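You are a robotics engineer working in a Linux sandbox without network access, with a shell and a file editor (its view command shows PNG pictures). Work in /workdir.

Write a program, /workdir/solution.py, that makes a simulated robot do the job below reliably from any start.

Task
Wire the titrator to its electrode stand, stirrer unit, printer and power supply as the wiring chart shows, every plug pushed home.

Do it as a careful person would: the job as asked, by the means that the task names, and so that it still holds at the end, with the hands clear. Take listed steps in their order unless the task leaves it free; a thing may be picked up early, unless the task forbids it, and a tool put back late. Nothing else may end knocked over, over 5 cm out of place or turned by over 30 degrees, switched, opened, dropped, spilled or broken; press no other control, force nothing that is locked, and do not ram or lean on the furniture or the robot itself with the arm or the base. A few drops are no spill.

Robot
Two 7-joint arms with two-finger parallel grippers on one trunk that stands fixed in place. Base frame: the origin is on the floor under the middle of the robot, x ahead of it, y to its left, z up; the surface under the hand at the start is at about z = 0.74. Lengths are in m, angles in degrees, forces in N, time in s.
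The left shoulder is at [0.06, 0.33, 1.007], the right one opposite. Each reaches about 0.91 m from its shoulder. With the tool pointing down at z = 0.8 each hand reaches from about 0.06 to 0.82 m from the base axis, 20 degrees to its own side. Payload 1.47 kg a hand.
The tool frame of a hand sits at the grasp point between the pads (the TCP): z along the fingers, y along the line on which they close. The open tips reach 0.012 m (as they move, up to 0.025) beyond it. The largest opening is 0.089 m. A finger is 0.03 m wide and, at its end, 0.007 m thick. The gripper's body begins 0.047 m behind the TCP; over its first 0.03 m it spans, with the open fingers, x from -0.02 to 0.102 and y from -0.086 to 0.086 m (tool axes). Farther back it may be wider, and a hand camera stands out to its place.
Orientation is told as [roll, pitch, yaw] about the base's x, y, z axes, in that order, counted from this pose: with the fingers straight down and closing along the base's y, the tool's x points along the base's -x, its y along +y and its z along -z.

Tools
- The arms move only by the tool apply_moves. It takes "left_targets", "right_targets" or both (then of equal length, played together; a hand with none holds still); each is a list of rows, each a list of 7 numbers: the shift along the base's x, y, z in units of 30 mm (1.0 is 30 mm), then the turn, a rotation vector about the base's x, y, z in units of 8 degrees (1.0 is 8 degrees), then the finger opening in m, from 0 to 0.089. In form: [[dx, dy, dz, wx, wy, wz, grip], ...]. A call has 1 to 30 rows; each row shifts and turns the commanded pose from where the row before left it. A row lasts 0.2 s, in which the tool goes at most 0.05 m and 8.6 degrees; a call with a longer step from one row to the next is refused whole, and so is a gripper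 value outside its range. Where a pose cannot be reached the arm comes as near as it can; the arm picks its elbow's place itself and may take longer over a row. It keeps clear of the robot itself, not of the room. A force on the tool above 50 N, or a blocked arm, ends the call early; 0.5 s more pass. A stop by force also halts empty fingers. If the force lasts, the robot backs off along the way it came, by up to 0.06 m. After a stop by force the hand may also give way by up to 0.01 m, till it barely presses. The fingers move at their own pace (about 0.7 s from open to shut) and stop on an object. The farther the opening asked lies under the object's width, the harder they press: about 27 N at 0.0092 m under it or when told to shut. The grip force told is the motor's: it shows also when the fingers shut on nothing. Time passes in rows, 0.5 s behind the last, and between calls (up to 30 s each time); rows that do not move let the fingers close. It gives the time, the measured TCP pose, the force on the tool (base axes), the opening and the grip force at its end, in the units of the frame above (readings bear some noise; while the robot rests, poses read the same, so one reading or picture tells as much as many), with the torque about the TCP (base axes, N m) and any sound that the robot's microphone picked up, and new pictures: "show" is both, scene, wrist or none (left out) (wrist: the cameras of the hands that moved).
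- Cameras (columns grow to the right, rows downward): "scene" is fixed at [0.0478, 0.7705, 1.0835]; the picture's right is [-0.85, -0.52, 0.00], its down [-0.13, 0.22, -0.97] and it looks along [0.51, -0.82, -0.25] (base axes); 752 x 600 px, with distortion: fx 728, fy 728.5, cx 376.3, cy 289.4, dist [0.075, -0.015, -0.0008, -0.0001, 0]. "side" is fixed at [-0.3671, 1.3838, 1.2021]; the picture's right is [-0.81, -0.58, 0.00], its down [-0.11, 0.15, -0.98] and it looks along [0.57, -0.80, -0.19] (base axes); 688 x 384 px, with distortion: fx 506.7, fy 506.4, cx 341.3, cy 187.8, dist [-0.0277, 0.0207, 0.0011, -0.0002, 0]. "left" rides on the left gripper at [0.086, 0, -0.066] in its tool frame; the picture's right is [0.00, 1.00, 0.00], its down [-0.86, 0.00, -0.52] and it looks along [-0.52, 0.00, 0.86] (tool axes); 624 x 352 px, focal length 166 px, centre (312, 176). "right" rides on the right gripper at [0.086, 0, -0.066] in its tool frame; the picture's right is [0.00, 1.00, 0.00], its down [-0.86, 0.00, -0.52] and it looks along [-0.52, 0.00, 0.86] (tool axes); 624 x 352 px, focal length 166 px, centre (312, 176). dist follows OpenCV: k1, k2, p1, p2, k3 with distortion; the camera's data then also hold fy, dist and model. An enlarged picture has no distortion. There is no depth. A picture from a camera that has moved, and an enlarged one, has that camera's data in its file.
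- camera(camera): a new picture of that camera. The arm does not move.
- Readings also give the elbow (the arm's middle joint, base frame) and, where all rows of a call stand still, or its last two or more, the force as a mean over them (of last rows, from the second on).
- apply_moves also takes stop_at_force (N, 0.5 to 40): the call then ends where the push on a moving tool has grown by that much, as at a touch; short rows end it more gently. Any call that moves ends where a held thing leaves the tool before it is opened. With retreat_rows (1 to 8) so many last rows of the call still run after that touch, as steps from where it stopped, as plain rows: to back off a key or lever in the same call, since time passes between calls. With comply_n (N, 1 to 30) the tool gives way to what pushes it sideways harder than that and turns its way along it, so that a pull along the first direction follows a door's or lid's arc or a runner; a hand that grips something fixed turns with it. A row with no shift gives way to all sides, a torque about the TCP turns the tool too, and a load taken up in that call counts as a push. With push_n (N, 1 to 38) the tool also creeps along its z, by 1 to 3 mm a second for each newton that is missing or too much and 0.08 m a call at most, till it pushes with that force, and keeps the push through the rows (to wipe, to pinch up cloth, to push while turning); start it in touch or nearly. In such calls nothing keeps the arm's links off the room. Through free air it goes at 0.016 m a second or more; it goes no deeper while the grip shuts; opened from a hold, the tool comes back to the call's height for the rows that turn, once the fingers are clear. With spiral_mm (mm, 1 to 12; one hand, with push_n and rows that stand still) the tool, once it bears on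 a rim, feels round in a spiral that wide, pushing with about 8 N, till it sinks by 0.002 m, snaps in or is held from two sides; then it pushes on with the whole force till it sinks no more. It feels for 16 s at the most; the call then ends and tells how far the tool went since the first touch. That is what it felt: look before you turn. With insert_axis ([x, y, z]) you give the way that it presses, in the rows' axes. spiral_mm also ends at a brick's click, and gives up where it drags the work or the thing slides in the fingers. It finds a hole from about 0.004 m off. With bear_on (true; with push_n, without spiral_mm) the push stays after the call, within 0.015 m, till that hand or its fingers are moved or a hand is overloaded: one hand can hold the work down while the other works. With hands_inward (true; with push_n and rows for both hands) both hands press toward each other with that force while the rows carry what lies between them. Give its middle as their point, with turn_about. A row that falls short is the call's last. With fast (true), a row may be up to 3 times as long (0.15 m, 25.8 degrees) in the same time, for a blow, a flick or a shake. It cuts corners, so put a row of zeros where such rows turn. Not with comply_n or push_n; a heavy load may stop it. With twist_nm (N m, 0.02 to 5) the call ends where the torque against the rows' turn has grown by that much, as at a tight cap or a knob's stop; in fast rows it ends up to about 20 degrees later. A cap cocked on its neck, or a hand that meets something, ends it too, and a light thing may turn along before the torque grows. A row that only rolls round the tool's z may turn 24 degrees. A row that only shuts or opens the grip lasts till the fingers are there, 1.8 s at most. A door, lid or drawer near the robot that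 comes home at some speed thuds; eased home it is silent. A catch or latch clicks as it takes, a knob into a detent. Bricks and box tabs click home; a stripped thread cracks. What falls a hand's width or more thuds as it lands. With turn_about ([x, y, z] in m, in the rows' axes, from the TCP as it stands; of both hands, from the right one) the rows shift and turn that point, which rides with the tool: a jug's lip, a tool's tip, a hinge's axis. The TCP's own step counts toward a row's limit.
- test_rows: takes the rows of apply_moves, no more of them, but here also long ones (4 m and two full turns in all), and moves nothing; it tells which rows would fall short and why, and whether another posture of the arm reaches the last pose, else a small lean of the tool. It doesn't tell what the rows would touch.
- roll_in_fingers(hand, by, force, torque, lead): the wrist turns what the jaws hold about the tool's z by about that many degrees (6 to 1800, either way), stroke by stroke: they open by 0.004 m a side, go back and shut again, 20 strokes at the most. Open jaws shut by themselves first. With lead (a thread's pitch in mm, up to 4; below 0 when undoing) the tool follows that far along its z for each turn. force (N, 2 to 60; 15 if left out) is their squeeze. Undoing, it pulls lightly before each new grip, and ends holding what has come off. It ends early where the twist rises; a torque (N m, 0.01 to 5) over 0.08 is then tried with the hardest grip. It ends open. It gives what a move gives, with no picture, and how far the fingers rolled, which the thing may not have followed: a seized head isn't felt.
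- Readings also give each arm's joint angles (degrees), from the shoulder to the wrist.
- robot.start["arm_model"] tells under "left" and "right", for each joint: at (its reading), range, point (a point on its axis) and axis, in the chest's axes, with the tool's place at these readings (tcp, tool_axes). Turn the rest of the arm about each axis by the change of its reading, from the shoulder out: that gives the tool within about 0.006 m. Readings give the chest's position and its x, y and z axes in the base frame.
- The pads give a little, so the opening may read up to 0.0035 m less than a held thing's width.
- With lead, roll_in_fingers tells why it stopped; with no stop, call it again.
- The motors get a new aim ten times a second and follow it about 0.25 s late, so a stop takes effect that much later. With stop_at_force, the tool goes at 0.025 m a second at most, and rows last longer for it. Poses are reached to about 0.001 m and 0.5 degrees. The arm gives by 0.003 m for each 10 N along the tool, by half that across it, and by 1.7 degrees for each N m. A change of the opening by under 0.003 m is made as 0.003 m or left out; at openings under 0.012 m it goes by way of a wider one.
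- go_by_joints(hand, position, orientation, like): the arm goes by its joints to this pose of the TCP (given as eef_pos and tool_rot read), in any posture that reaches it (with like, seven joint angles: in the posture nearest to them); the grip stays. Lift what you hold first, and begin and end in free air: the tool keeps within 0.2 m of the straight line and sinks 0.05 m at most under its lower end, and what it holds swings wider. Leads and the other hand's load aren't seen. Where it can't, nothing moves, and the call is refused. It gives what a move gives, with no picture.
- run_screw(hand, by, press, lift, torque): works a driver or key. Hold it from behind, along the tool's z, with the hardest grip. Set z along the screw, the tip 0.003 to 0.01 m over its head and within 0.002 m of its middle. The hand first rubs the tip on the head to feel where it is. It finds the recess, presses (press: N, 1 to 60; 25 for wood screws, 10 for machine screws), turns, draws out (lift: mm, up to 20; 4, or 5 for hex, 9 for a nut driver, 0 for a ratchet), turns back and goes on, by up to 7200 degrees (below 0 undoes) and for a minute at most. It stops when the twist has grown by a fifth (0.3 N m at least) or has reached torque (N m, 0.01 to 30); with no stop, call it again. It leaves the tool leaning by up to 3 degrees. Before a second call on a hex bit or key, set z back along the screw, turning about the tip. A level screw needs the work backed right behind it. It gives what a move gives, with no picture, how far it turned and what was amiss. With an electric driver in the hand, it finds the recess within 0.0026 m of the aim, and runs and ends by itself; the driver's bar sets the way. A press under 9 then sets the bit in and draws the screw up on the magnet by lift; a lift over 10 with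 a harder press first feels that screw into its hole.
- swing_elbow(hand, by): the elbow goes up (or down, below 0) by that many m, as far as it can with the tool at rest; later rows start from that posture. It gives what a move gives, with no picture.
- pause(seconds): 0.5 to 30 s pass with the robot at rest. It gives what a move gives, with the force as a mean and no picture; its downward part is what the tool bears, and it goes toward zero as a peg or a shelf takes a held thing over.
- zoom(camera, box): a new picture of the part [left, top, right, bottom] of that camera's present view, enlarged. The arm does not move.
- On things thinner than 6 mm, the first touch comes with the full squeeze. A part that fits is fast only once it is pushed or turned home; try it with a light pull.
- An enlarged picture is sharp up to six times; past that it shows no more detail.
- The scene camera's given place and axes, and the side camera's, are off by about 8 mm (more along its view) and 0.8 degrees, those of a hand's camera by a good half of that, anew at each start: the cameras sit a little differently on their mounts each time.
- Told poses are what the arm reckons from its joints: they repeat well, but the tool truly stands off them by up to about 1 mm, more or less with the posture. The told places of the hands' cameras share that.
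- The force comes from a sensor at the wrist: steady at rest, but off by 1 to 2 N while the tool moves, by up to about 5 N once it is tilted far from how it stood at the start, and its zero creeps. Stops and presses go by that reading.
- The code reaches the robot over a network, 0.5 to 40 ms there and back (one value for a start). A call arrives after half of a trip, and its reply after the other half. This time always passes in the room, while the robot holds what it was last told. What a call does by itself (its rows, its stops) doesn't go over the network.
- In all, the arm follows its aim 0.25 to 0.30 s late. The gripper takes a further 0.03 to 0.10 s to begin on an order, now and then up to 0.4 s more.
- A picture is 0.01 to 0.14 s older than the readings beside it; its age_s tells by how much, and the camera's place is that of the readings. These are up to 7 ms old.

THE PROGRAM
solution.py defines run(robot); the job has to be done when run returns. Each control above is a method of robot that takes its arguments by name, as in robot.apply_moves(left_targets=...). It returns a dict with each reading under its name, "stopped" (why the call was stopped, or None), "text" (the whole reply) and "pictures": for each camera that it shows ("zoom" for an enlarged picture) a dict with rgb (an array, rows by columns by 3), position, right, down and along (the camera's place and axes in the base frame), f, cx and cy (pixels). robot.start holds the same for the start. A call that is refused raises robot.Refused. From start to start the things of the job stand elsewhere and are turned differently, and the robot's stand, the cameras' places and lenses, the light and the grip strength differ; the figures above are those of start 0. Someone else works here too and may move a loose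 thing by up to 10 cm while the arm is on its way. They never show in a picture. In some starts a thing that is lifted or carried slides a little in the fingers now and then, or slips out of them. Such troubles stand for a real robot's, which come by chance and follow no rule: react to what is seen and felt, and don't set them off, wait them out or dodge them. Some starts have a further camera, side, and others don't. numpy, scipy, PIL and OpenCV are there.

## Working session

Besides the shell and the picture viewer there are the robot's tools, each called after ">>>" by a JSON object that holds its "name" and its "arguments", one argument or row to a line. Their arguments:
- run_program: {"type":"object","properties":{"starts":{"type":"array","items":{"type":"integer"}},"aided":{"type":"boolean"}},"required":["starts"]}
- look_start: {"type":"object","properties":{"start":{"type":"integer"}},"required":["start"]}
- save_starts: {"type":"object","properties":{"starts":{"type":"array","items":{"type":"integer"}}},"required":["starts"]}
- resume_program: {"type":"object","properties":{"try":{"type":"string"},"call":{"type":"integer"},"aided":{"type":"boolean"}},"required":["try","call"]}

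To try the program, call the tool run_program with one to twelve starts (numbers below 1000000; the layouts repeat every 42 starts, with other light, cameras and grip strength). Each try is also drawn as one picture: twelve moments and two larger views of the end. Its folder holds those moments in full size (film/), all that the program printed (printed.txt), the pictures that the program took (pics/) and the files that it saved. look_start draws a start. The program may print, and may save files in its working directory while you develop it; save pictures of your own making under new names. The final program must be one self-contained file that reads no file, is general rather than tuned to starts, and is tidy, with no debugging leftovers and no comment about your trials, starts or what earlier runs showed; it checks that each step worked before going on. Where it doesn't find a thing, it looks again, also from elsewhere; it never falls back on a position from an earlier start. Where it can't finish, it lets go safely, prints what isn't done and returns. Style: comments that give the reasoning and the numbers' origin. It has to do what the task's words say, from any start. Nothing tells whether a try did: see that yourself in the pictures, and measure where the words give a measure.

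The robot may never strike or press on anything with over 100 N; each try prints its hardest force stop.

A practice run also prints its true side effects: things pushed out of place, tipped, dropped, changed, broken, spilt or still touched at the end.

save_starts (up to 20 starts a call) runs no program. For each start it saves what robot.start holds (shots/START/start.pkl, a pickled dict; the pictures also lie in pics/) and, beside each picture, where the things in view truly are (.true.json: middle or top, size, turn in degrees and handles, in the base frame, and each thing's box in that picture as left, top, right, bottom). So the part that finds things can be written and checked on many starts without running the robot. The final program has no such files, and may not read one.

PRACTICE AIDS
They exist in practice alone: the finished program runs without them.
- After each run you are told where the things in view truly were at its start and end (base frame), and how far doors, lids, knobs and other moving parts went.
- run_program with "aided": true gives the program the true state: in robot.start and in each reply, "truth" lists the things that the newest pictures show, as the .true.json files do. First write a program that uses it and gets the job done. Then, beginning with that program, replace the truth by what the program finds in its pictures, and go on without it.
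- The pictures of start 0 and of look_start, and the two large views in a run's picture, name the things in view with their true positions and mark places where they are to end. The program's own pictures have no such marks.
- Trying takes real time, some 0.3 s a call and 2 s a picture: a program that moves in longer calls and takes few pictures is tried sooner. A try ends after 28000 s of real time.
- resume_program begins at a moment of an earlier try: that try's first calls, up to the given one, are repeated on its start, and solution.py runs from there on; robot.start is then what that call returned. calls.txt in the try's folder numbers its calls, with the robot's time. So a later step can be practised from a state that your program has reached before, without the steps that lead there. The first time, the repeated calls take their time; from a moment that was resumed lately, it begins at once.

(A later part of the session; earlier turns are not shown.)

>>> {"name": "run_program", "arguments": {
  "starts": [0,3,5,9,13,16,19,22],
  "aided": true
}}

```text
start 0: the program ran to its end; ended at 677 s after 400 calls; force stops 0; side effects: none; picture: runs/011_start0/film.png
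truly, at the start (base frame, m): red lead middle [0.427, 0.01, 0.744]; red plug middle [0.532, 0.068, 0.747], turned -74.0 degrees; red plug middle [0.535, 0.003, 0.747], turned -76.0 degrees; yellow lead middle [0.477, 0.409, 0.742]; yellow plug middle [0.584, 0.378, 0.746], turned -121.0 degrees; yellow plug middle [0.556, 0.33, 0.746], turned -121.0 degrees; blue lead middle [0.457, -0.266, 0.742]; blue plug middle [0.563, -0.236, 0.746], turned -89.0 degrees; blue plug middle [0.564, -0.292, 0.746], turned -89.0 degrees; black lead middle [0.509, 0.022, 0.742]; black plug middle [0.616, -0.005, 0.746], turned -120.0 degrees; black plug middle [0.586, -0.056, 0.746], turned -114.0 degrees; printer middle [0.727, -0.208, 0.787], turned -96.0 degrees; power supply middle [0.697, -0.349, 0.779], turned -101.0 degrees
truly, at the end (base frame, m): red lead middle [0.548, 0.21, 0.758]; red plug middle [0.655, 0.33, 0.785], turned -90.0 degrees; red plug middle [0.653, 0.09, 0.785], turned -91.0 degrees; yellow lead middle [0.539, 0.113, 0.755]; yellow plug middle [0.644, 0.206, 0.784], turned -94.0 degrees; yellow plug middle [0.652, 0.013, 0.785], turned -91.0 degrees; blue lead middle [0.54, -0.12, 0.758]; blue plug middle [0.649, -0.062, 0.785], turned -92.0 degrees; blue plug middle [0.646, -0.199, 0.785], turned -96.0 degrees; black lead middle [0.526, -0.208, 0.757]; black plug middle [0.649, -0.101, 0.785], turned -90.0 degrees; black plug middle [0.613, -0.332, 0.785], turned -101.0 degrees

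start 3: the program ran to its end; ended at 844 s after 518 calls; force stops 0; side effects: none; picture: runs/011_start3/film.png
truly, at the start (base frame, m): red lead middle [0.35, 0.043, 0.743]; red plug middle [0.435, 0.116, 0.746], turned -63.0 degrees; red plug middle [0.461, 0.066, 0.746], turned -63.0 degrees; yellow lead middle [0.387, 0.504, 0.742]; yellow plug middle [0.499, 0.497, 0.746], turned -108.0 degrees; yellow plug middle [0.481, 0.444, 0.746], turned -108.0 degrees; blue lead middle [0.34, -0.135, 0.743]; blue plug middle [0.446, -0.166, 0.747], turned -121.0 degrees; blue plug middle [0.417, -0.213, 0.746], turned -121.0 degrees; black lead middle [0.352, -0.084, 0.744]; black plug middle [0.429, -0.005, 0.747], turned -61.0 degrees; black plug middle [0.459, -0.054, 0.746], turned -60.0 degrees; printer middle [0.606, -0.098, 0.787], turned -96.0 degrees; titrator middle [0.634, 0.103, 0.821], turned -92.0 degrees; power supply middle [0.624, -0.232, 0.779], turned -90.0 degrees; stirrer unit middle [0.625, 0.307, 0.779], turned -82.0 degrees
truly, at the end (base frame, m): red lead middle [0.462, 0.266, 0.762]; red plug middle [0.555, 0.432, 0.785], turned -88.0 degrees; red plug middle [0.553, 0.201, 0.785], turned -91.0 degrees; yellow lead middle [0.449, 0.205, 0.756]; yellow plug middle [0.55, 0.299, 0.785], turned -82.0 degrees; yellow plug middle [0.551, 0.125, 0.784], turned -91.0 degrees; blue lead middle [0.427, -0.012, 0.756]; blue plug middle [0.546, 0.05, 0.785], turned -92.0 degrees; blue plug middle [0.521, -0.089, 0.785], turned -96.0 degrees; black lead middle [0.446, -0.037, 0.756]; black plug middle [0.435, 0.123, 0.752], turned 15.0 degrees; black plug middle [0.538, -0.231, 0.785], turned -92.0 degrees; electrode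 stand middle [0.639, 0.433, 0.85], turned -90.0 degrees
Not done: the black lead is not plugged into the titrator.

start 5: the program ran to its end; ended at 525 s after 316 calls; force stops 0; side effects: none; picture: runs/011_start5/film.png
truly, at the start (base frame, m): red lead middle [0.391, -0.013, 0.742]; red plug middle [0.494, 0.032, 0.746], turned -81.0 degrees; red plug middle [0.503, -0.023, 0.746], turned -81.0 degrees; yellow lead middle [0.3, 0.222, 0.729]; yellow plug middle [0.406, 0.251, 0.746], turned -90.0 degrees; yellow plug middle [0.406, 0.195, 0.746], turned -90.0 degrees; blue lead middle [0.333, -0.326, 0.737]; blue plug middle [0.441, -0.257, 0.747], turned -63.0 degrees; blue plug middle [0.434, -0.333, 0.747], turned -80.0 degrees; black lead middle [0.43, -0.278, 0.742]; black plug middle [0.505, -0.194, 0.746], turned -54.0 degrees; black plug middle [0.533, -0.241, 0.746], turned -56.0 degrees; stirrer unit middle [0.682, 0.153, 0.779], turned -89.0 degrees; electrode stand middle [0.684, 0.274, 0.85], turned -89.0 degrees; titrator middle [0.664, -0.054, 0.821], turned -88.0 degrees; printer middle [0.688, -0.255, 0.787], turned -90.0 degrees
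truly, at the end (base frame, m): red lead middle [0.484, 0.159, 0.757]; red plug middle [0.601, 0.272, 0.785], turned -89.0 degrees; red plug middle [0.578, 0.037, 0.785], turned -88.0 degrees; yellow lead middle [0.479, 0.054, 0.757]; yellow plug middle [0.599, 0.151, 0.785], turned -89.0 degrees; yellow plug middle [0.58, -0.038, 0.785], turned -88.0 degrees; blue lead middle [0.484, -0.197, 0.756]; blue plug middle [0.581, -0.115, 0.785], turned -87.0 degrees; blue plug middle [0.602, -0.254, 0.784], turned -91.0 degrees; black lead middle [0.487, -0.261, 0.757]; black plug middle [0.583, -0.153, 0.785], turned -87.0 degrees; black plug middle [0.602, -0.37, 0.785], turned -92.0 degrees

start 9: the program ran to its end; ended at 615 s after 424 calls; force stops 0; side effects: none; picture: runs/011_start9/film.png
truly, at the start (base frame, m): red lead middle [0.34, 0.138, 0.743]; red plug middle [0.436, 0.194, 0.747], turned -76.0 degrees; red plug middle [0.454, 0.141, 0.746], turned -75.0 degrees; yellow lead middle [0.366, 0.276, 0.742]; yellow plug middle [0.444, 0.355, 0.746], turned -59.0 degrees; yellow plug middle [0.474, 0.308, 0.746], turned -62.0 degrees; blue lead middle [0.373, -0.127, 0.742]; blue plug middle [0.476, -0.163, 0.746], turned -123.0 degrees; blue plug middle [0.446, -0.209, 0.746], turned -123.0 degrees; black lead middle [0.368, -0.082, 0.744]; black plug middle [0.471, -0.032, 0.746], turned -81.0 degrees; black plug middle [0.474, -0.087, 0.747], turned -84.0 degrees; printer middle [0.638, -0.105, 0.787], turned -90.0 degrees; titrator middle [0.613, 0.099, 0.821], turned -95.0 degrees; power supply middle [0.638, -0.23, 0.779], turned -90.0 degrees
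truly, at the end (base frame, m): red lead middle [0.433, 0.329, 0.757]; red plug middle [0.547, 0.431, 0.785], turned -91.0 degrees; red plug middle [0.538, 0.201, 0.785], turned -96.0 degrees; yellow lead middle [0.406, 0.203, 0.75]; yellow plug middle [0.478, 0.364, 0.746], turned -23.0 degrees; yellow plug middle [0.531, 0.126, 0.785], turned -95.0 degrees; blue lead middle [0.433, -0.051, 0.756]; blue plug middle [0.523, 0.05, 0.785], turned -95.0 degrees; blue plug middle [0.553, -0.104, 0.785], turned -90.0 degrees; black lead middle [0.433, -0.102, 0.757]; black plug middle [0.519, 0.012, 0.785], turned -95.0 degrees; black plug middle [0.553, -0.23, 0.785], turned -90.0 degrees; electrode stand middle [0.63, 0.429, 0.85], turned -91.0 degrees
Not done: the yellow lead is not plugged into the stirrer unit.

start 13: the program ran to its end; ended at 627 s after 376 calls; force stops 0; side effects: none; picture: runs/011_start13/film.png
truly, at the start (base frame, m): red lead middle [0.419, -0.014, 0.742]; red plug middle [0.507, -0.034, 0.746], turned -77.0 degrees; red plug middle [0.519, -0.088, 0.746], turned -77.0 degrees; yellow lead middle [0.384, 0.248, 0.742]; yellow plug middle [0.48, 0.305, 0.746], turned -74.0 degrees; yellow plug middle [0.495, 0.251, 0.746], turned -74.0 degrees; blue lead middle [0.251, -0.282, 0.73]; blue plug middle [0.359, -0.277, 0.746], turned -102.0 degrees; blue plug middle [0.347, -0.332, 0.747], turned -102.0 degrees; black lead middle [0.334, -0.178, 0.742]; black plug middle [0.406, -0.095, 0.746], turned -56.0 degrees; black plug middle [0.437, -0.141, 0.746], turned -56.0 degrees; printer middle [0.619, -0.244, 0.787], turned -88.0 degrees; power supply middle [0.591, -0.375, 0.779], turned -88.0 degrees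; stirrer unit middle [0.635, 0.154, 0.779], turned -93.0 degrees; titrator middle [0.638, -0.05, 0.821], turned -90.0 degrees
truly, at the end (base frame, m): red lead middle [0.439, 0.189, 0.758]; red plug middle [0.544, 0.281, 0.785], turned -93.0 degrees; red plug middle [0.555, 0.045, 0.785], turned -90.0 degrees; yellow lead middle [0.444, 0.067, 0.758]; yellow plug middle [0.551, 0.158, 0.785], turned -92.0 degrees; yellow plug middle [0.555, -0.031, 0.785], turned -90.0 degrees; blue lead middle [0.436, -0.203, 0.758]; blue plug middle [0.553, -0.107, 0.785], turned -90.0 degrees; blue plug middle [0.533, -0.247, 0.785], turned -88.0 degrees; black lead middle [0.437, -0.226, 0.758]; black plug middle [0.553, -0.145, 0.785], turned -90.0 degrees; black plug middle [0.506, -0.378, 0.785], turned -88.0 degrees; power supply middle [0.591, -0.375, 0.779], turned -88.0 degrees

start 16: the program ran to its end; ended at 475 s after 312 calls; force stops 0; side effects: none; picture: runs/011_start16/film.png
truly, at the start (base frame, m): red lead middle [0.308, 0.088, 0.743]; red plug middle [0.411, 0.127, 0.746], turned -86.0 degrees; red plug middle [0.421, 0.081, 0.747], turned -82.0 degrees; yellow lead middle [0.295, 0.32, 0.742]; yellow plug middle [0.393, 0.373, 0.746], turned -76.0 degrees; yellow plug middle [0.406, 0.319, 0.746], turned -76.0 degrees; blue lead middle [0.327, -0.155, 0.742]; blue plug middle [0.428, -0.111, 0.746], turned -81.0 degrees; blue plug middle [0.437, -0.166, 0.746], turned -81.0 degrees; black lead middle [0.316, -0.007, 0.745]; black plug middle [0.421, 0.027, 0.746], turned -84.0 degrees; black plug middle [0.425, -0.026, 0.746], turned -87.0 degrees; electrode stand middle [0.56, 0.43, 0.85], turned -92.0 degrees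; printer middle [0.586, -0.092, 0.787], turned -89.0 degrees; titrator middle [0.583, 0.103, 0.821], turned -88.0 degrees; stirrer unit middle [0.588, 0.305, 0.779], turned -90.0 degrees
truly, at the end (base frame, m): red lead middle [0.406, 0.244, 0.756]; red plug middle [0.477, 0.433, 0.785], turned -91.0 degrees; red plug middle [0.496, 0.058, 0.751], turned -122.0 degrees; yellow lead middle [0.355, 0.201, 0.747]; yellow plug middle [0.399, 0.369, 0.746], turned -28.0 degrees; yellow plug middle [0.499, 0.12, 0.785], turned -89.0 degrees; blue lead middle [0.393, -0.026, 0.756]; blue plug middle [0.5, 0.044, 0.785], turned -88.0 degrees; blue plug middle [0.502, -0.094, 0.785], turned -89.0 degrees; black lead middle [0.406, -0.055, 0.76]; black plug middle [0.494, 0.039, 0.747], turned -120.0 degrees; black plug middle [0.475, -0.232, 0.785], turned -87.0 degrees; electrode stand middle [0.561, 0.43, 0.85], turned -92.0 degrees; stirrer unit middle [0.588, 0.305, 0.779], turned -90.0 degrees
Not done: the red lead is not plugged into the titrator.
Not done: the yellow lead is not plugged into the stirrer unit.
Not done: the black lead is not plugged into the titrator.

start 19: the program ran to its end; ended at 492 s after 320 calls; force stops 0; side effects: none; picture: runs/011_start19/film.png
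truly, at the start (base frame, m): red lead middle [0.367, 0.133, 0.742]; red plug middle [0.474, 0.167, 0.746], turned -87.0 degrees; red plug middle [0.478, 0.111, 0.746], turned -87.0 degrees; yellow lead middle [0.292, 0.409, 0.74]; yellow plug middle [0.397, 0.444, 0.746], turned -86.0 degrees; yellow plug middle [0.401, 0.388, 0.746], turned -86.0 degrees; blue lead middle [0.408, -0.224, 0.742]; blue plug middle [0.493, -0.155, 0.746], turned -65.0 degrees; blue plug middle [0.517, -0.205, 0.746], turned -65.0 degrees; black lead middle [0.363, -0.057, 0.742]; black plug middle [0.465, -0.015, 0.746], turned -82.0 degrees; black plug middle [0.472, -0.07, 0.746], turned -82.0 degrees; printer middle [0.612, -0.095, 0.787], turned -85.0 degrees; stirrer unit middle [0.638, 0.305, 0.779], turned -90.0 degrees; titrator middle [0.614, 0.104, 0.821], turned -89.0 degrees; electrode stand middle [0.605, 0.441, 0.85], turned -84.0 degrees
truly, at the end (base frame, m): red lead middle [0.416, 0.307, 0.758]; red plug middle [0.522, 0.432, 0.785], turned -84.0 degrees; red plug middle [0.529, 0.198, 0.785], turned -89.0 degrees; yellow lead middle [0.433, 0.218, 0.759]; yellow plug middle [0.554, 0.305, 0.785], turned -90.0 degrees; yellow plug middle [0.53, 0.122, 0.785], turned -91.0 degrees; blue lead middle [0.422, -0.041, 0.75]; blue plug middle [0.53, 0.046, 0.785], turned -89.0 degrees; blue plug middle [0.518, -0.189, 0.746], turned -143.0 degrees; black lead middle [0.434, -0.113, 0.757]; black plug middle [0.531, 0.007, 0.785], turned -89.0 degrees; black plug middle [0.547, -0.233, 0.785], turned -91.0 degrees; electrode stand middle [0.605, 0.441, 0.85], turned -84.0 degrees
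Not done: the blue lead is not plugged into the printer.

start 22: the program ran to its end; ended at 651 s after 394 calls; force stops 0; side effects: none; picture: runs/011_start22/film.png
truly, at the start (base frame, m): red lead middle [0.286, 0.064, 0.744]; red plug middle [0.387, 0.017, 0.747], turned -129.0 degrees; red plug middle [0.354, -0.025, 0.746], turned -129.0 degrees; yellow lead middle [0.334, 0.148, 0.743]; yellow plug middle [0.43, 0.201, 0.746], turned -73.0 degrees; yellow plug middle [0.448, 0.148, 0.746], turned -73.0 degrees; blue lead middle [0.232, -0.352, 0.738]; blue plug middle [0.323, -0.29, 0.746], turned -71.0 degrees; blue plug middle [0.341, -0.343, 0.746], turned -71.0 degrees; black lead middle [0.313, -0.043, 0.742]; black plug middle [0.422, -0.041, 0.746], turned -103.0 degrees; black plug middle [0.41, -0.096, 0.746], turned -102.0 degrees; stirrer unit middle [0.573, 0.15, 0.779], turned -88.0 degrees; electrode stand middle [0.559, 0.278, 0.85], turned -96.0 degrees; titrator middle [0.585, -0.047, 0.821], turned -88.0 degrees; printer middle [0.563, -0.251, 0.787], turned -97.0 degrees
truly, at the end (base frame, m): red lead middle [0.381, 0.161, 0.757]; red plug middle [0.476, 0.286, 0.785], turned -95.0 degrees; red plug middle [0.498, 0.045, 0.785], turned -88.0 degrees; yellow lead middle [0.399, 0.021, 0.757]; yellow plug middle [0.489, 0.146, 0.784], turned -88.0 degrees; yellow plug middle [0.5, -0.031, 0.785], turned -88.0 degrees; blue lead middle [0.392, -0.13, 0.757]; blue plug middle [0.501, -0.107, 0.785], turned -88.0 degrees; blue plug middle [0.48, -0.241, 0.785], turned -97.0 degrees; black lead middle [0.398, -0.268, 0.756]; black plug middle [0.503, -0.145, 0.784], turned -87.0 degrees; black plug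 middle [0.503, -0.38, 0.785], turned -90.0 degrees; power supply middle [0.588, -0.38, 0.779], turned -90.0 degrees; electrode stand middle [0.559, 0.278, 0.85], turned -96.0 degrees
```

```bash
cd /workdir; cp solution.py dev/sol_011.py; python3 dev/ev.py 011 | awk '{k=$0; sub(/^ *\[[0-9]+\]/,"",k); if(k==p){n++}else{if(n)print "      x"n+1; n=0; print}; p=k}'
```

```text
011_start0 connects 11 calls 401 real 1046 home 1 0 1 1 2 2 1 1 | 
    entries 183:-36,0,30(0/293) 315:-12,0,23(23/146)
    [45] TROUBLE the red plug has slid in the fingers
    [67] TROUBLE the red plug has to be taken anew
    [194] TROUBLE the black plug has to be taken anew
011_start3 connects 17 calls 519 real 1367 home 2 2 1 1 1 1 2 | Not done: the black lead is not plugged into the titrator.
    entries 100:-36,0,30(0/349) 117:12,0,30(3/62) 318:12,0,23(64/159) 333:0,0,23(118/157) 354:36,0,30(6/194) 375:24,0,30(0/199) 396:0,32,23(34/87) 411:0,32,30(103/425) 426:0,32,23(2/337)
    [106] TROUBLE the fingers missed the red plug
    [167] TROUBLE the red plug is not squarely in the fingers
    [322] TROUBLE the fingers met something beside the black plug
    [343] TROUBLE the black plug is not squarely in the fingers
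      x3
    [400] TROUBLE the fingers met something beside the black plug
      x3
    [440] TROUBLE the black plug is not where it was seen
011_start5 connects 8 calls 317 real 907 home 2 2 2 2 3 2 2 2 | 
    entries 239:0,0,23(0/40)
011_start9 connects 9 calls 425 real 973 home 2 1 1 2 2 1 2 | Not done: the yellow lead is not plugged into the stirrer unit.
    entries 29:24,0,30(0/105) 272:36,0,30(0/330)
    [166] TROUBLE the black plug is not where it was seen
    [178] TROUBLE the yellow plug is out of reach
      x5
    [316] TROUBLE the plug slipped out of the fingers
    [364] TROUBLE the yellow plug is out of reach
      x6
011_start13 connects 11 calls 377 real 1048 home 2 2 2 3 1 2 3 1 | 
    entries 158:-24,0,30(0/240) 173:-12,0,30(9/249) 188:-36,0,30(0/259) 297:-12,0,23(0/85)
    [45] TROUBLE the black plug has slid in the fingers
    [162] TROUBLE the fingers met something beside the yellow plug
      x2
011_start16 connects 8 calls 313 real 856 home 2 1 2 -4 2 2 | Not done: the red lead is not plugged into the titrator. / Not done: the yellow lead is not plugged into the stirrer unit. / Not done: the black lead is not plugged into the titrator.
    entries 63:-12,0,30(0/30) 99:24,0,30(0/266) 133:-36,0,23(305/490) 148:-24,0,23(352/486) 163:-48,0,23(343/486)
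    [137] TROUBLE the fingers met something beside the red plug
      x2
    [169] TROUBLE the fingers missed the red plug
    [181] TROUBLE the yellow plug is out of reach
    [185] TROUBLE the black plug is out of reach
    [197] TROUBLE the yellow plug is out of reach
      x2
    [213] TROUBLE the black plug is out of reach
      x2
    [290] TROUBLE the red plug is out of reach
      x3
    [302] TROUBLE the black plug is out of reach
      x3
011_start19 connects 7 calls 321 real 848 home 2 2 2 2 2 3 2 | Not done: the blue lead is not plugged into the printer.
    entries 63:12,0,30(0/138) 133:-24,0,30(5/262)
    [270] TROUBLE the blue plug is out of reach
      x13
011_start22 connects 11 calls 395 real 1038 home 2 1 2 1 2 2 1 1 | 
    entries 29:24,0,30(0/80) 65:0,-32,30(0/77) 172:-12,0,30(0/20) 200:-36,0,30(3/197) 237:12,0,30(0/92)
    [189] TROUBLE the blue plug has slid in the fingers
    [285] TROUBLE the yellow plug is not squarely in the fingers
```

```bash
cd /workdir && wc -l dev/p*.py dev/devlog.py && cat dev/p3_job.py
```

```text
  713 dev/p1_vision.py
  122 dev/p2_hand.py
  489 dev/p3_job.py
   32 dev/devlog.py
 1356 total


# ---------------------------------------------------------------- the order of the work

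Socket = namedtuple("Socket", "colour unit index")
SOCKETS = [Socket(colour, name, index) for colour, (unit, port) in CHART.items()
           for name, index in ((unit, 0), ("titrator", [p.name for p in UNITS["titrator"].ports].index(port)))]
CORD = 0.43  # a cord's length

# A plug on the bench: its pose, and the points of its cord as far as that could be followed.
Loose = namedtuple("Loose", "pose cord")


def partner(socket):
    return next(other for other in SOCKETS if other.colour == socket.colour and other != socket)


def cord_between(first, second):
    """About how the stiff cord runs, seen from above: the curve of its length that leaves both plugs straight."""
    t = np.linspace(0, 1, 40)[:, None]
    weights = np.hstack([(1 - t) ** 3, 3 * t * (1 - t) ** 2, 3 * t ** 2 * (1 - t), t ** 3])
    for handle in np.arange(0.04, 0.4, 0.01):
        curve = weights @ np.array([first([-0.025, 0, 0]), first([-handle, 0, 0]),
                                    second([-handle, 0, 0]), second([-0.025, 0, 0])])[:, :2]
        if length(np.diff(curve, axis=0)).sum() > CORD:
            break
    return curve


def best_order(loose, seats):
    """The order for the loose plugs in which moved cords get least in the way of plugs still to be taken.

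    For each socket, `loose` gives its plug on the bench and `seats` that plug's pose when it is home.
    """
    @lru_cache(maxsize=None)
    def covers(socket, partner_lies, target):
        other = partner(socket)
        # Only a cord's first half is foreseeable from this end; it hangs highest there, too.
        curve = cord_between(seats[socket], loose[other].pose if partner_lies else seats[other])[:20]
        return np.max(np.exp(-(length(curve - loose[target].pose.p[:2]) / 0.03) ** 2) * np.linspace(1, 0.5, 20))

    @lru_cache(maxsize=None)
    def disturbs(socket, other):
        if other.colour == socket.colour:
            # Carried past its partner, a plug lays the cord across that one and twists it.
            outward = np.sign(seats[socket].p[1] - seats[other].p[1])
            return 2 * np.clip((0.05 - outward * (seats[socket].p - loose[other].pose.p)[1]) / 0.05, 0, 1.5)
        # A plug that lies in the loop of another lead is swept along by it.
        loop = loose[socket].cord[:, :2].astype(np.float32)
        return 1.5 * (cv2.pointPolygonTest(loop, tuple(loose[other].pose.p[:2]), False) > 0)

    def risk(socket, left):
        return (sum(covers(moved, partner(moved) in left, socket) for moved in loose if moved not in left)
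                + sum(covers(moved, False, socket) for moved in SOCKETS
                      if moved not in loose and partner(moved) in loose and partner(moved) not in left)
                + sum(disturbs(socket, other) for other in left - {socket}))

    @lru_cache(maxsize=None)
    def cheapest(left):
        options = [(risk(socket, left) + cheapest(left - {socket})[0], [socket] + cheapest(left - {socket})[1])
                   for socket in sorted(left)]
        return min(options, default=(0.0, []))

    dbg("plan", cheapest(frozenset(loose))[0], *[s.colour[:3] + ">" + s.unit[:3] for s in cheapest(frozenset(loose))[1]])
    return cheapest(frozenset(loose))[1]


# ---------------------------------------------------------------- getting at a plug

# The hand on a plug, in the plug's frame. The fingers' front edges stay 7 mm
# behind the plug's shoulder, and their ends 2 mm over the bench.
GRIP = Pose([-0.008, 0, 0.0205])
OVER_CORDS = 0.0025  # this much higher, the fingers clear a cord that lies flat
OVER_PLUGS = 0.0125  # and this much, a plug

# Where the fingers come down, from their place on the plug, and how far open. They
# then slide into place, and so push aside any cord that lies across the plug.
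Entry = namedtuple("Entry", "ahead left opening")
ENTRIES = [Entry(ahead * MM, left * MM, opening) for opening in (AJAR, NARROW)
           for ahead, left in ((0, 0), (-12, 0), (-24, 0), (-36, 0), (-48, 0), (12, 0), (24, 0), (36, 0),
                               (0, 32), (0, -32))]


def clutter_under(clutter, entry):
    """Square mm of clutter under and between the fingers (30 by 7 mm), with 3 mm to spare."""
    away = np.abs(clutter - GRIP.p - [entry.ahead, entry.left, 0])
    return np.sum((away[:, 0] < 0.018) & (away[:, 1] < entry.opening / 2 + 0.01))


def entry_cost(clutter, entry):
    """A cord right across the fingers' way counts about 200; the simpler of two free ways wins."""
    return clutter_under(clutter, entry) + 500 * abs(entry.ahead) + 1500 * abs(entry.left) + 8 * (entry.opening < AJAR)


# ---------------------------------------------------------------- the job

STIFFNESS = 2500  # N/m: what it takes to bend the arm, as measured in pushing
PUSH_LIMIT = 38  # N: plugs take up to 30, and rub in their ports
TUG_LIMIT = 5  # N: a seated plug comes out at 8
CARRY_HEIGHT = 0.11  # takes a plug and the fingers over the top of every housing


class Job:
    def __init__(self, robot):
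        self.left, self.right = self.hands = Hand(robot, "left"), Hand(robot, "right")
        self.faces = {}  # where each unit's face was last seen
        self.loose = {}  # for each empty socket, where its plug was last seen
        self.done = set()
        self.failures = Counter()
        self.entries_tried = Counter()
        self.mistaken = []  # places that looked like a plug only from afar

    def port(self, socket):
        """A port's pose, level: where a plug's shoulder ends up."""
        pose = port_pose(socket.unit, self.faces[socket.unit], socket.index)
        return level(pose.p, pose.heading)

    def seat(self, socket):
        return self.port(socket).moved([-BODY[0] * MM, 0, 0])

    def hands_for(self, socket):
        """Both hands; first the one on the side of the titrator where this lead's unit stands."""
        on_left = self.faces[CHART[socket.colour][0]].p[1] > self.faces["titrator"].p[1]
        return self.hands if on_left else self.hands[::-1]

    def take_turn(self, hand):
        (self.right if hand is self.left else self.left).park()

    def room_before(self, point):
        """How far a point lies in front of the unit that is nearest to it sideways, and that unit."""
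        local = {name: face.inverse()(point) for name, face in self.faces.items()}
        nearest = min(local, key=lambda name: abs(local[name][1]) - UNITS[name].width * MM / 2)
        return -local[nearest][0], UNITS[nearest]

    def clear_of_units(self, pose):
        """Whether the fingers and the gripper's body have room at that pose."""
        outline = along_lines([((16, -24, -24), (16, 24, -24), 3), ((-16, -24, -24), (-16, 24, -24), 3),
                               ((20, -66, 47), (20, 66, 47), 9), ((-20, -66, 47), (-20, 66, 47), 2),
                               ((-102, -35, 47), (-102, 35, 47), 3)])[0]
        for point in pose(outline):
            room, unit = self.room_before(point)
            if room < 0.004 and point[2] < BENCH + (unit.height + 3) * MM:
                return False
        return True

    # ------------------------------------------------------------ looking round

    def survey(self):
        """Calibrates the hands' cameras and finds the units."""
        sightings = []
        for attempt, (x, y, z) in enumerate(((0.38, 0.17, 0.92), (0.33, 0.3, 0.94), (0.43, 0.1, 0.95))):
            for hand in self.hands:
                self.take_turn(hand)
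                if attempt == 0:
                    hand.calibrate()
                hand.opening = WIDE
                hand.move(level([x, y * hand.outward, z], 0).moved(turn=[0, -35, 0]))
                for aside in (0, 0.3):
                    spot = level([x + 0.19, (y + aside) * hand.outward, BENCH + PORT_HEIGHT * MM], 0)
                    sightings += search_faces(hand.look(spot.p, 2), list(UNITS), spot, 0.16, 0.25, 21)
            named = name_faces(sightings)
            self.faces = {name: sighting.pose for name, sighting in named.items()}
            dbg("survey", *[x for n, s in named.items() for x in (n[:3], s.score, s.pose)])
            if len(named) == len(UNITS):
                return
        raise Trouble("not found: " + ", ".join(set(UNITS) - set(self.faces)))

    def plugs_in(self, view, colour, masks, middle, reach):
        """The plugs of a colour that lie within `reach` of a point, as (score, pose), best first."""
        def on_open_bench(point):
            # Nearer to a unit is its shadow; the bench's front edge is 0.28 m away.
            return 0.012 < self.room_before(point)[0] and self.faces["titrator"].p[0] - point[0] < 0.27

        size = int(2 * reach / MM)
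        return find_plugs(view, colour, masks, middle[:2] - reach, (size, size), on_open_bench)

    def look_for_plugs(self, shift):
        """Each hand looks down on its half of the bench, for the plugs of the empty sockets."""
        middle = self.faces["titrator"].p
        found = {colour: [] for colour in CHART}
        for hand in sorted(self.hands, key=lambda hand: hand.parked):
            hand.opening = AJAR
            hand.move(level([middle[0] - 0.13 + shift[0], middle[1] + (0.2 + shift[1]) * hand.outward, 1.0], 0))
            # The upper part of the picture, short of the fingers, shows the bench from the front edge to the units.
            view = hand.look(hand.pose([-0.12, 0, -0.26]), 1.7)
            masks = colour_masks(view)
            for colour in CHART:
                for score, pose in self.plugs_in(view, colour, masks, view.hand.p, 0.4):
                    # Of two pictures of a plug, the one that sees it more from above counts.
                    score -= 0.2 * max(abs(pose.p[1] - view.camera.p[1]) - 0.2, 0) / 0.15
                    score -= 0.15 * sum(c == colour and length(pose.p - p) < 0.015 for c, p in self.mistaken)
                    found[colour].append((score, Loose(pose, trace_cord(view, colour, masks, pose, 45))))
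        before, self.loose = self.loose, {}
        for colour, candidates in found.items():
            plugs = []
            for score, plug in sorted(candidates, key=lambda candidate: -candidate[0]):
                if score > 0.45 and all(length(plug.pose.p - other.pose.p) > 0.02 for other in plugs):
                    plugs.append(plug)
            dbg("  plugs", colour, *[x for s, p in sorted(candidates, key=lambda c: -c[0])[:4] if s > 0.4 for x in (s, p.pose, len(p.cord))])
            empty = sorted((s for s in SOCKETS if s.colour == colour and s not in self.done),
                           key=lambda s: self.port(s).p[1])
            plugs = plugs[:len(empty)]
            if len(plugs) == 1:
                empty.sort(key=lambda s: length((before[s].pose if s in before else self.port(s)).p - plugs[0].pose.p))
            # The left plug goes to the left socket: crossed over, the stiff cord stands up in a loop.
            leftward = rotation([0, 0, 90]) @ sum((plug.pose.R[:, 0] for plug in plugs), np.array([0.5, 0, 0]))
            self.loose.update(zip(empty, sorted(plugs, key=lambda plug: plug.pose.p @ leftward)))

    def find_face(self, hand, socket, side, move):
        """Moves above and before a port, a little to one side, and finds its unit anew; gives the view."""
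        name = socket.unit
        for aside in (0.055 * side, -0.055 * side):
            move(self.port(socket).moved([-0.08, aside, 0.09], [0, -30, 0]))
            face = self.faces[name]
            # The second, wider search is for a unit that someone has moved.
            for zoom, names, reach, turn in ((2.2 if name == "titrator" else 3, [name], 0.03, 12),
                                             (1.4, list(UNITS), 0.12, 30)):
                view = hand.look(face.p, zoom)
                sighting = name_faces(search_faces(view, names, face, reach, reach, turn)).get(name)
                if sighting:
                    pose, quality = fit_face(view, name, sighting.pose, 2.5)
                    dbg("  face", name, sighting.score, "fit", face.inverse() @ pose, quality)
                    if quality > 0.55:
                        self.faces[name] = pose
                        return view
        raise Trouble(f"the {name} is not to be seen")

    # ------------------------------------------------------------ taking a plug

    def choose_grip(self, socket):
        """A hand, and its pose on the plug, that has room there and that the wrist can turn to."""
        plug = self.loose[socket].pose
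        for lean, turn in ((0, 0), (0, 180), (15, 0), (15, 180)):
            # Leaning away from the units, about the fingers' ends, takes the gripper's body 20 mm back.
            leaning = Pose(R=plug.R.T @ rotation([0, -lean, 0]) @ plug.R).raised(0.004 * lean / 15)
            grip = leaning @ GRIP.moved(turn=[0, 0, turn])
            if not self.clear_of_units(plug @ grip):
                continue
            for hand in self.hands_for(socket):
                pose = plug @ grip
                # The wrists turn a good half turn outward, but only some 55 degrees inward.
                if pose.heading * hand.outward > -80:
                    self.take_turn(hand)
                    if hand.reaches(pose.raised(0.15), pose, pose.moved(turn=[0, 0, -5 * hand.outward])):
                        return hand, grip
        raise Trouble(f"the {socket.colour} plug is out of reach")

    def look_down_on(self, hand, socket):
        """From straight above, where nothing is displaced by its height: the plug and the clutter round it."""
        colour, plug = socket.colour, self.loose[socket].pose
        hand.opening = AJAR
        hand.move(level([plug.p[0] - hand.mount.p[0], plug.p[1], 1.0], 0))
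        view = hand.look(plug.p, 3)
        masks = colour_masks(view)
        for score, guess in self.plugs_in(view, colour, masks, plug.p, 0.04):
            if length(guess.p - plug.p) < 0.02:
                seen, quality = fit_lying(view, colour, guess, 2.5)
                dbg("  above", score, plug.inverse() @ seen, quality)
                if score > 0.45 and quality > 0.3 and abs((plug.inverse() @ seen).heading) < 45:
                    return seen, clutter_round(view, colour, masks, seen)
        self.mistaken.append((colour, plug.p))
        raise Trouble(f"the {colour} plug is not where it was seen")

    def hover_over(self, hand, colour, plug, grip):
        """From close by, with the fingers just over any hanging cord: the plug's exact pose."""
        hand.move((plug @ grip).raised(0.15))
        hand.move((plug @ grip).raised(0.05), step=0.02)
        view = hand.look(plug.p, 3.3)
        seen, quality = fit_lying(view, colour, plug, 7)
        dbg("  hover", plug.inverse() @ seen, quality)
        if quality > 0.5:
            return seen
        # It may lie tilted or half hidden, and still be there.
        for score, guess in self.plugs_in(view, colour, colour_masks(view), plug.p, 0.04):
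            if score > 0.45 and length(guess.p - plug.p) < 0.012:
                return Pose(guess.p, plug.R)
        raise Trouble(f"the {colour} plug has moved")

    def grasp(self, hand, socket, grip):
        """Takes a socket's plug off the bench; gives its pose in the hand."""
        colour = socket.colour
        plug, clutter = self.look_down_on(hand, socket)
        plug = self.hover_over(hand, colour, plug, grip)
        entry = min((e for e in ENTRIES if self.clear_of_units(plug.moved([e.ahead, e.left, 0]) @ grip)),
                    key=lambda e: entry_cost(clutter, e) + 70 * self.entries_tried[socket, e[:2]], default=ENTRIES[0])
        self.entries_tried[socket, entry[:2]] += 1
        cluttered = clutter_under(clutter, ENTRIES[0]) > 10
        dbg("  entry", np.array(entry) * 1e3, clutter_under(clutter, entry), "direct", clutter_under(clutter, ENTRIES[0]))
        final = (plug @ grip).raised(OVER_CORDS * cluttered)
        beside = Pose(final.p + plug.R @ [entry.ahead, entry.left, 0], final.R)
        hand.opening = entry.opening
        hand.move(beside.raised(0.05))
        sweep = OVER_PLUGS - OVER_CORDS * cluttered if entry.left else 0
        hand.move(beside.raised(sweep), final.raised(sweep), final, step=0.005, stop_at_force=6)
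        dbg("  down", final.inverse() @ hand.pose, bool(hand.reply["stopped"]))
        if not hand.is_at(final, 0.004):
            raise Trouble(f"the fingers met something beside the {colour} plug")
        hand.set_opening(0)
        if not hand.holding:
            raise Trouble(f"the fingers missed the {colour} plug")
        hold = hand.pose.inverse() @ plug
        hold = Pose(hold.p * [1, 0, 1], grip.R.T)
        hold, quality = fit_held(hand.look(hand.pose(hold([0.005, 0, 0])), 4), colour, hold, (4 * MM, 0.7 * MM, 2))
        dbg("  held", hand.width * 1e3, hand.reply[hand.side + "_gripper_force"], hold, quality)
        if entry.ahead < 0 or np.sum(length(clutter - [0.015, 0, 0]) < 0.016) > 10:
            # Backward along the bench first: that takes the plug's nose out from under the cord.
            self.carry(hand, Pose(hand.pose.p + plug.R @ [-0.04, 0, 0.004], hand.pose.R))
        return hold

    def carry(self, hand, *targets):
        """Moves with a plug in the hand, and stops if its cord catches or it meets something."""
        for target in targets:
            # A cord that slips off the fingers ends a call, too, with the plug still held.
            while not hand.move(target, step=0.012, stop_at_force=TUG_LIMIT) and hand.holding:
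                if "left the tool" not in hand.reply["stopped"]:
                    raise Trouble("the plug or its cord caught on something")
            if not hand.holding:
                raise Trouble("the plug slipped out of the fingers")

    def lay_down(self, hand, socket, hold):
        """Lays the held plug on the open bench, pointing at the units as far as the wrist turns."""
        here = hand.pose(hold.p)
        goal = self.port(socket)([-0.12, 0, 0])
        spots = [np.array([x, here[1] + y, BENCH + BODY[2] * MM])
                 for x in goal[0] + np.array([-0.02, 0, 0.02]) for y in np.arange(-0.04, 0.041, 0.02)]
        others = [plug.pose.p for other, plug in self.loose.items() if other != socket]
        spot = max(spots, key=lambda p: min([0.05, *(length(p - q) for q in others)]) - 0.1 * length((p - goal)[:2]))
        backward = abs(hold.heading) > 90
        pose = level(spot, -25 * hand.outward * backward) @ hold.inverse()
        if hand.pose.p[2] < pose.p[2] + 0.03:
            hand.move(hand.pose.raised(0.03), step=0.012, stop_at_force=TUG_LIMIT)
        hand.move(Pose([*pose.p[:2], hand.pose.p[2]], pose.R), step=0.012, stop_at_force=TUG_LIMIT)
        hand.move(Pose([*hand.pose.p[:2], pose.p[2]], hand.pose.R), step=0.008, stop_at_force=TUG_LIMIT)

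    # ------------------------------------------------------------ plugging in

    def aim(self, socket, hold, depth):
        """The hand's pose with the plug's tip that deep in its port (before it, if below 0)."""
        reach = (BODY[0] + TIPS[socket.colour].length) * MM
        return self.port(socket).moved([depth - reach, 0, 0]) @ hold.inverse()

    def tip(self, hand, socket, hold):
        """Where the tip's end is, in the port's frame."""
        reach = (BODY[0] + TIPS[socket.colour].length) * MM
        return (self.port(socket).inverse() @ hand.pose @ hold)([reach, 0, 0])

    def line_up(self, hand, socket, hold):
        """Sees plug and port in one picture, so that the camera's errors cancel; gives the new hold."""
        colour, name = socket.colour, socket.unit
        self.carry(hand, self.aim(socket, hold, -0.025).raised(0.02), self.aim(socket, hold, -0.014))
        view = hand.look(self.port(socket)([-0.014, 0, 0]), 3.5)
        hold, held = fit_held(view, colour, hold, (2 * MM, 2 * MM, 3))
        hidden = [(view.hand @ hold)(part) for part in PARTS[colour]]
        face, seen = fit_face(view, name, self.faces[name], 3.5, hidden, known=True)
        dbg("  lineup hold", hold, held, "face", self.faces[name].inverse() @ face, seen)
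        # The shoulder has to stand 3 mm out of the fingers, and half the body be between them.
        if held < 0.45 or not 0.004 < hold.p[0] < 0.016:
            raise Trouble(f"the {colour} plug has slid in the fingers")
        if seen > 0.4:
            self.faces[name] = face
        return hold, seen > 0.4

    def push_home(self, hand, socket, hold):
        """Pushes the plug into its port; tells whether it snapped in."""
        for _ in range(3):
            hand.move(self.aim(socket, hold, -0.004), step=0.004, stop_at_force=TUG_LIMIT)
            if length(self.tip(hand, socket, hold)[1:]) < 0.5 * MM:
                break
        axes, zero, upright = self.port(socket).R, hand.force, self.aim(socket, hold, 0)
        tip = TIPS[socket.colour].length * MM

        def step(ahead):
            # The bent arm strays and tilts, so each step also yields sideways and rights the hand.
            across = np.clip(0.6 * ((hand.force - zero) @ axes)[1:] / STIFFNESS, -1.5 * MM, 1.5 * MM)
            turn = Rotation.from_matrix(upright.R @ hand.pose.R.T).as_rotvec(degrees=True)
            hand.nudge(axes @ [ahead, *across], np.clip(0.7 * turn, -1, 1))
            dbg("    push", self.tip(hand, socket, hold) * 1e3, (hand.force - zero) @ axes, "SNAP" * hand.heard("snap"))
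            return -(hand.force - zero) @ axes[:, 0]

        hand.nudge(axes @ [0.004 + tip, 0, 0], stop_at_force=2.5)
        dbg("  touch", self.tip(hand, socket, hold) * 1e3, (hand.force - zero) @ axes)
        push, rise = 0, 0
        # A light unit slides first, till the rail behind the units holds it.
        while not hand.heard("snap") and hand.holding and push < PUSH_LIMIT and self.tip(hand, socket, hold)[0] < 0.16:
            rise = step(0.004 if rise < 1.5 and push < 25 else 0.002) - push
            push += rise
        snapped = hand.heard("snap")
        if push > 2:
            step(-push / STIFFNESS)
        # Home, the tip reckons 2.5 mm deeper than it is long.
        slid = self.tip(hand, socket, hold)[0] - (tip + 0.0025 if snapped else 0)
        dbg("  pushed", snapped, push, "slid", slid * 1e3)
        self.faces[socket.unit] = self.faces[socket.unit].moved([max(slid, 0), 0, 0])
        return snapped

    def plug_in(self, hand, socket, hold):
        other = partner(socket)
        # To the side where its cord trails, the plug and the fingers hide the least of the face.
        side = np.sign((self.loose[other].pose if other in self.loose else self.port(other)).p[1]
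                       - self.port(socket).p[1])
        for _ in range(3):
            self.find_face(hand, socket, side, lambda pose: self.carry(hand, pose))
            hold, seen = self.line_up(hand, socket, hold)
            if seen and self.push_home(hand, socket, hold):
                self.done.add(socket)
                return
            if not hand.holding:
                raise Trouble("the plug slipped out of the fingers")
            hand.move(Pose(hand.pose.p - 0.03 * self.port(socket).R[:, 0], hand.pose.R), step=0.004)
            self.carry(hand, hand.pose.raised(0.03))
        raise Trouble(f"the {socket.colour} plug does not go home")

    def let_go(self, hand):
        if hand.opening < NARROW:
            hand.set_opening(NARROW)
        hand.move(hand.pose.raised(0.05), step=0.012, stop_at_force=TUG_LIMIT)
        hand.move(Pose([*hand.pose.p[:2], max(hand.pose.p[2], 0.92)], hand.pose.R))

    def connect(self, socket):
        """Takes a loose plug and plugs it in, or at least lays it where it can be taken properly."""
        hand, grip = self.choose_grip(socket)
        dbg("CONNECT", hand.side, socket, self.loose[socket].pose, grip)
        hold = grip.inverse()
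        try:
            hold = self.grasp(hand, socket, grip)
            # The body is 16 mm wide: any other width means that it lies rolled, or that a cord is pinched too.
            if not 0.0153 < hand.width < 0.0168:
                raise Trouble(f"the {socket.colour} plug is not squarely in the fingers")
            if np.trace(grip.R) < 2.99 or not hand.reaches(hand.pose.raised(CARRY_HEIGHT), self.aim(socket, hold, 0.03)):
                raise Trouble(f"the {socket.colour} plug has to be taken anew")
            self.carry(hand, hand.pose.raised(CARRY_HEIGHT))
            self.plug_in(hand, socket, hold)
        finally:
            if hand.holding and socket not in self.done:
                self.lay_down(hand, socket, hold)
            self.let_go(hand)

    # ------------------------------------------------------------ checking

    def inspect(self, socket):
        """Looks whether a socket's plug is home; if it stands part way out, pushes it home."""
        hand = self.hands_for(socket)[0]
        self.take_turn(hand)
        self.done.discard(socket)
        for side in (1, -1):
            hand.opening = WIDE
            view = self.find_face(hand, socket, side * 0.5, hand.move)
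            out, quality = fit_seated(view, socket.colour, self.seat(socket))
            dbg("  inspect", socket, out * 1e3, quality)
            if quality > 0.5:
                break
        if quality > 0.5 and out < 0.002:
            self.done.add(socket)

    def work(self):
        self.survey()
        shifts = itertools.cycle([(-0.03, 0.12), (0.04, -0.06), (-0.06, 0.04)])
        shift = (0, 0)
        for _ in range(20):
            self.look_for_plugs(shift)
            shift, socket = (0, 0), None
            try:
                if self.loose:
                    # A plug that keeps failing waits: the other leads may be what is in its way.
                    order = best_order(self.loose, {s: self.seat(s) for s in SOCKETS})
                    socket = min(order, key=lambda s: self.failures[s] // 3)
                    self.connect(socket)
                if not self.loose or len(self.done) == len(SOCKETS):
                    for socket in sorted(SOCKETS, key=lambda s: (s.colour in ("blue", "black"), self.port(s).p[1])):
                        self.inspect(socket)
                    if len(self.done) == len(SOCKETS):
                        return
                    shift = next(shifts)
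            except Trouble as trouble:
                dbg("TROUBLE", trouble)
                self.failures[socket] += 1


def run(robot):
    job = Job(robot)
    try:
        job.work()
    except Trouble as trouble:
        print("Stopped:", trouble)
    for hand in job.hands:
        hand.park()
    for socket in SOCKETS:
        if socket not in job.done:
            print(f"Not done: the {socket.colour} lead is not plugged into the {socket.unit}.")
```

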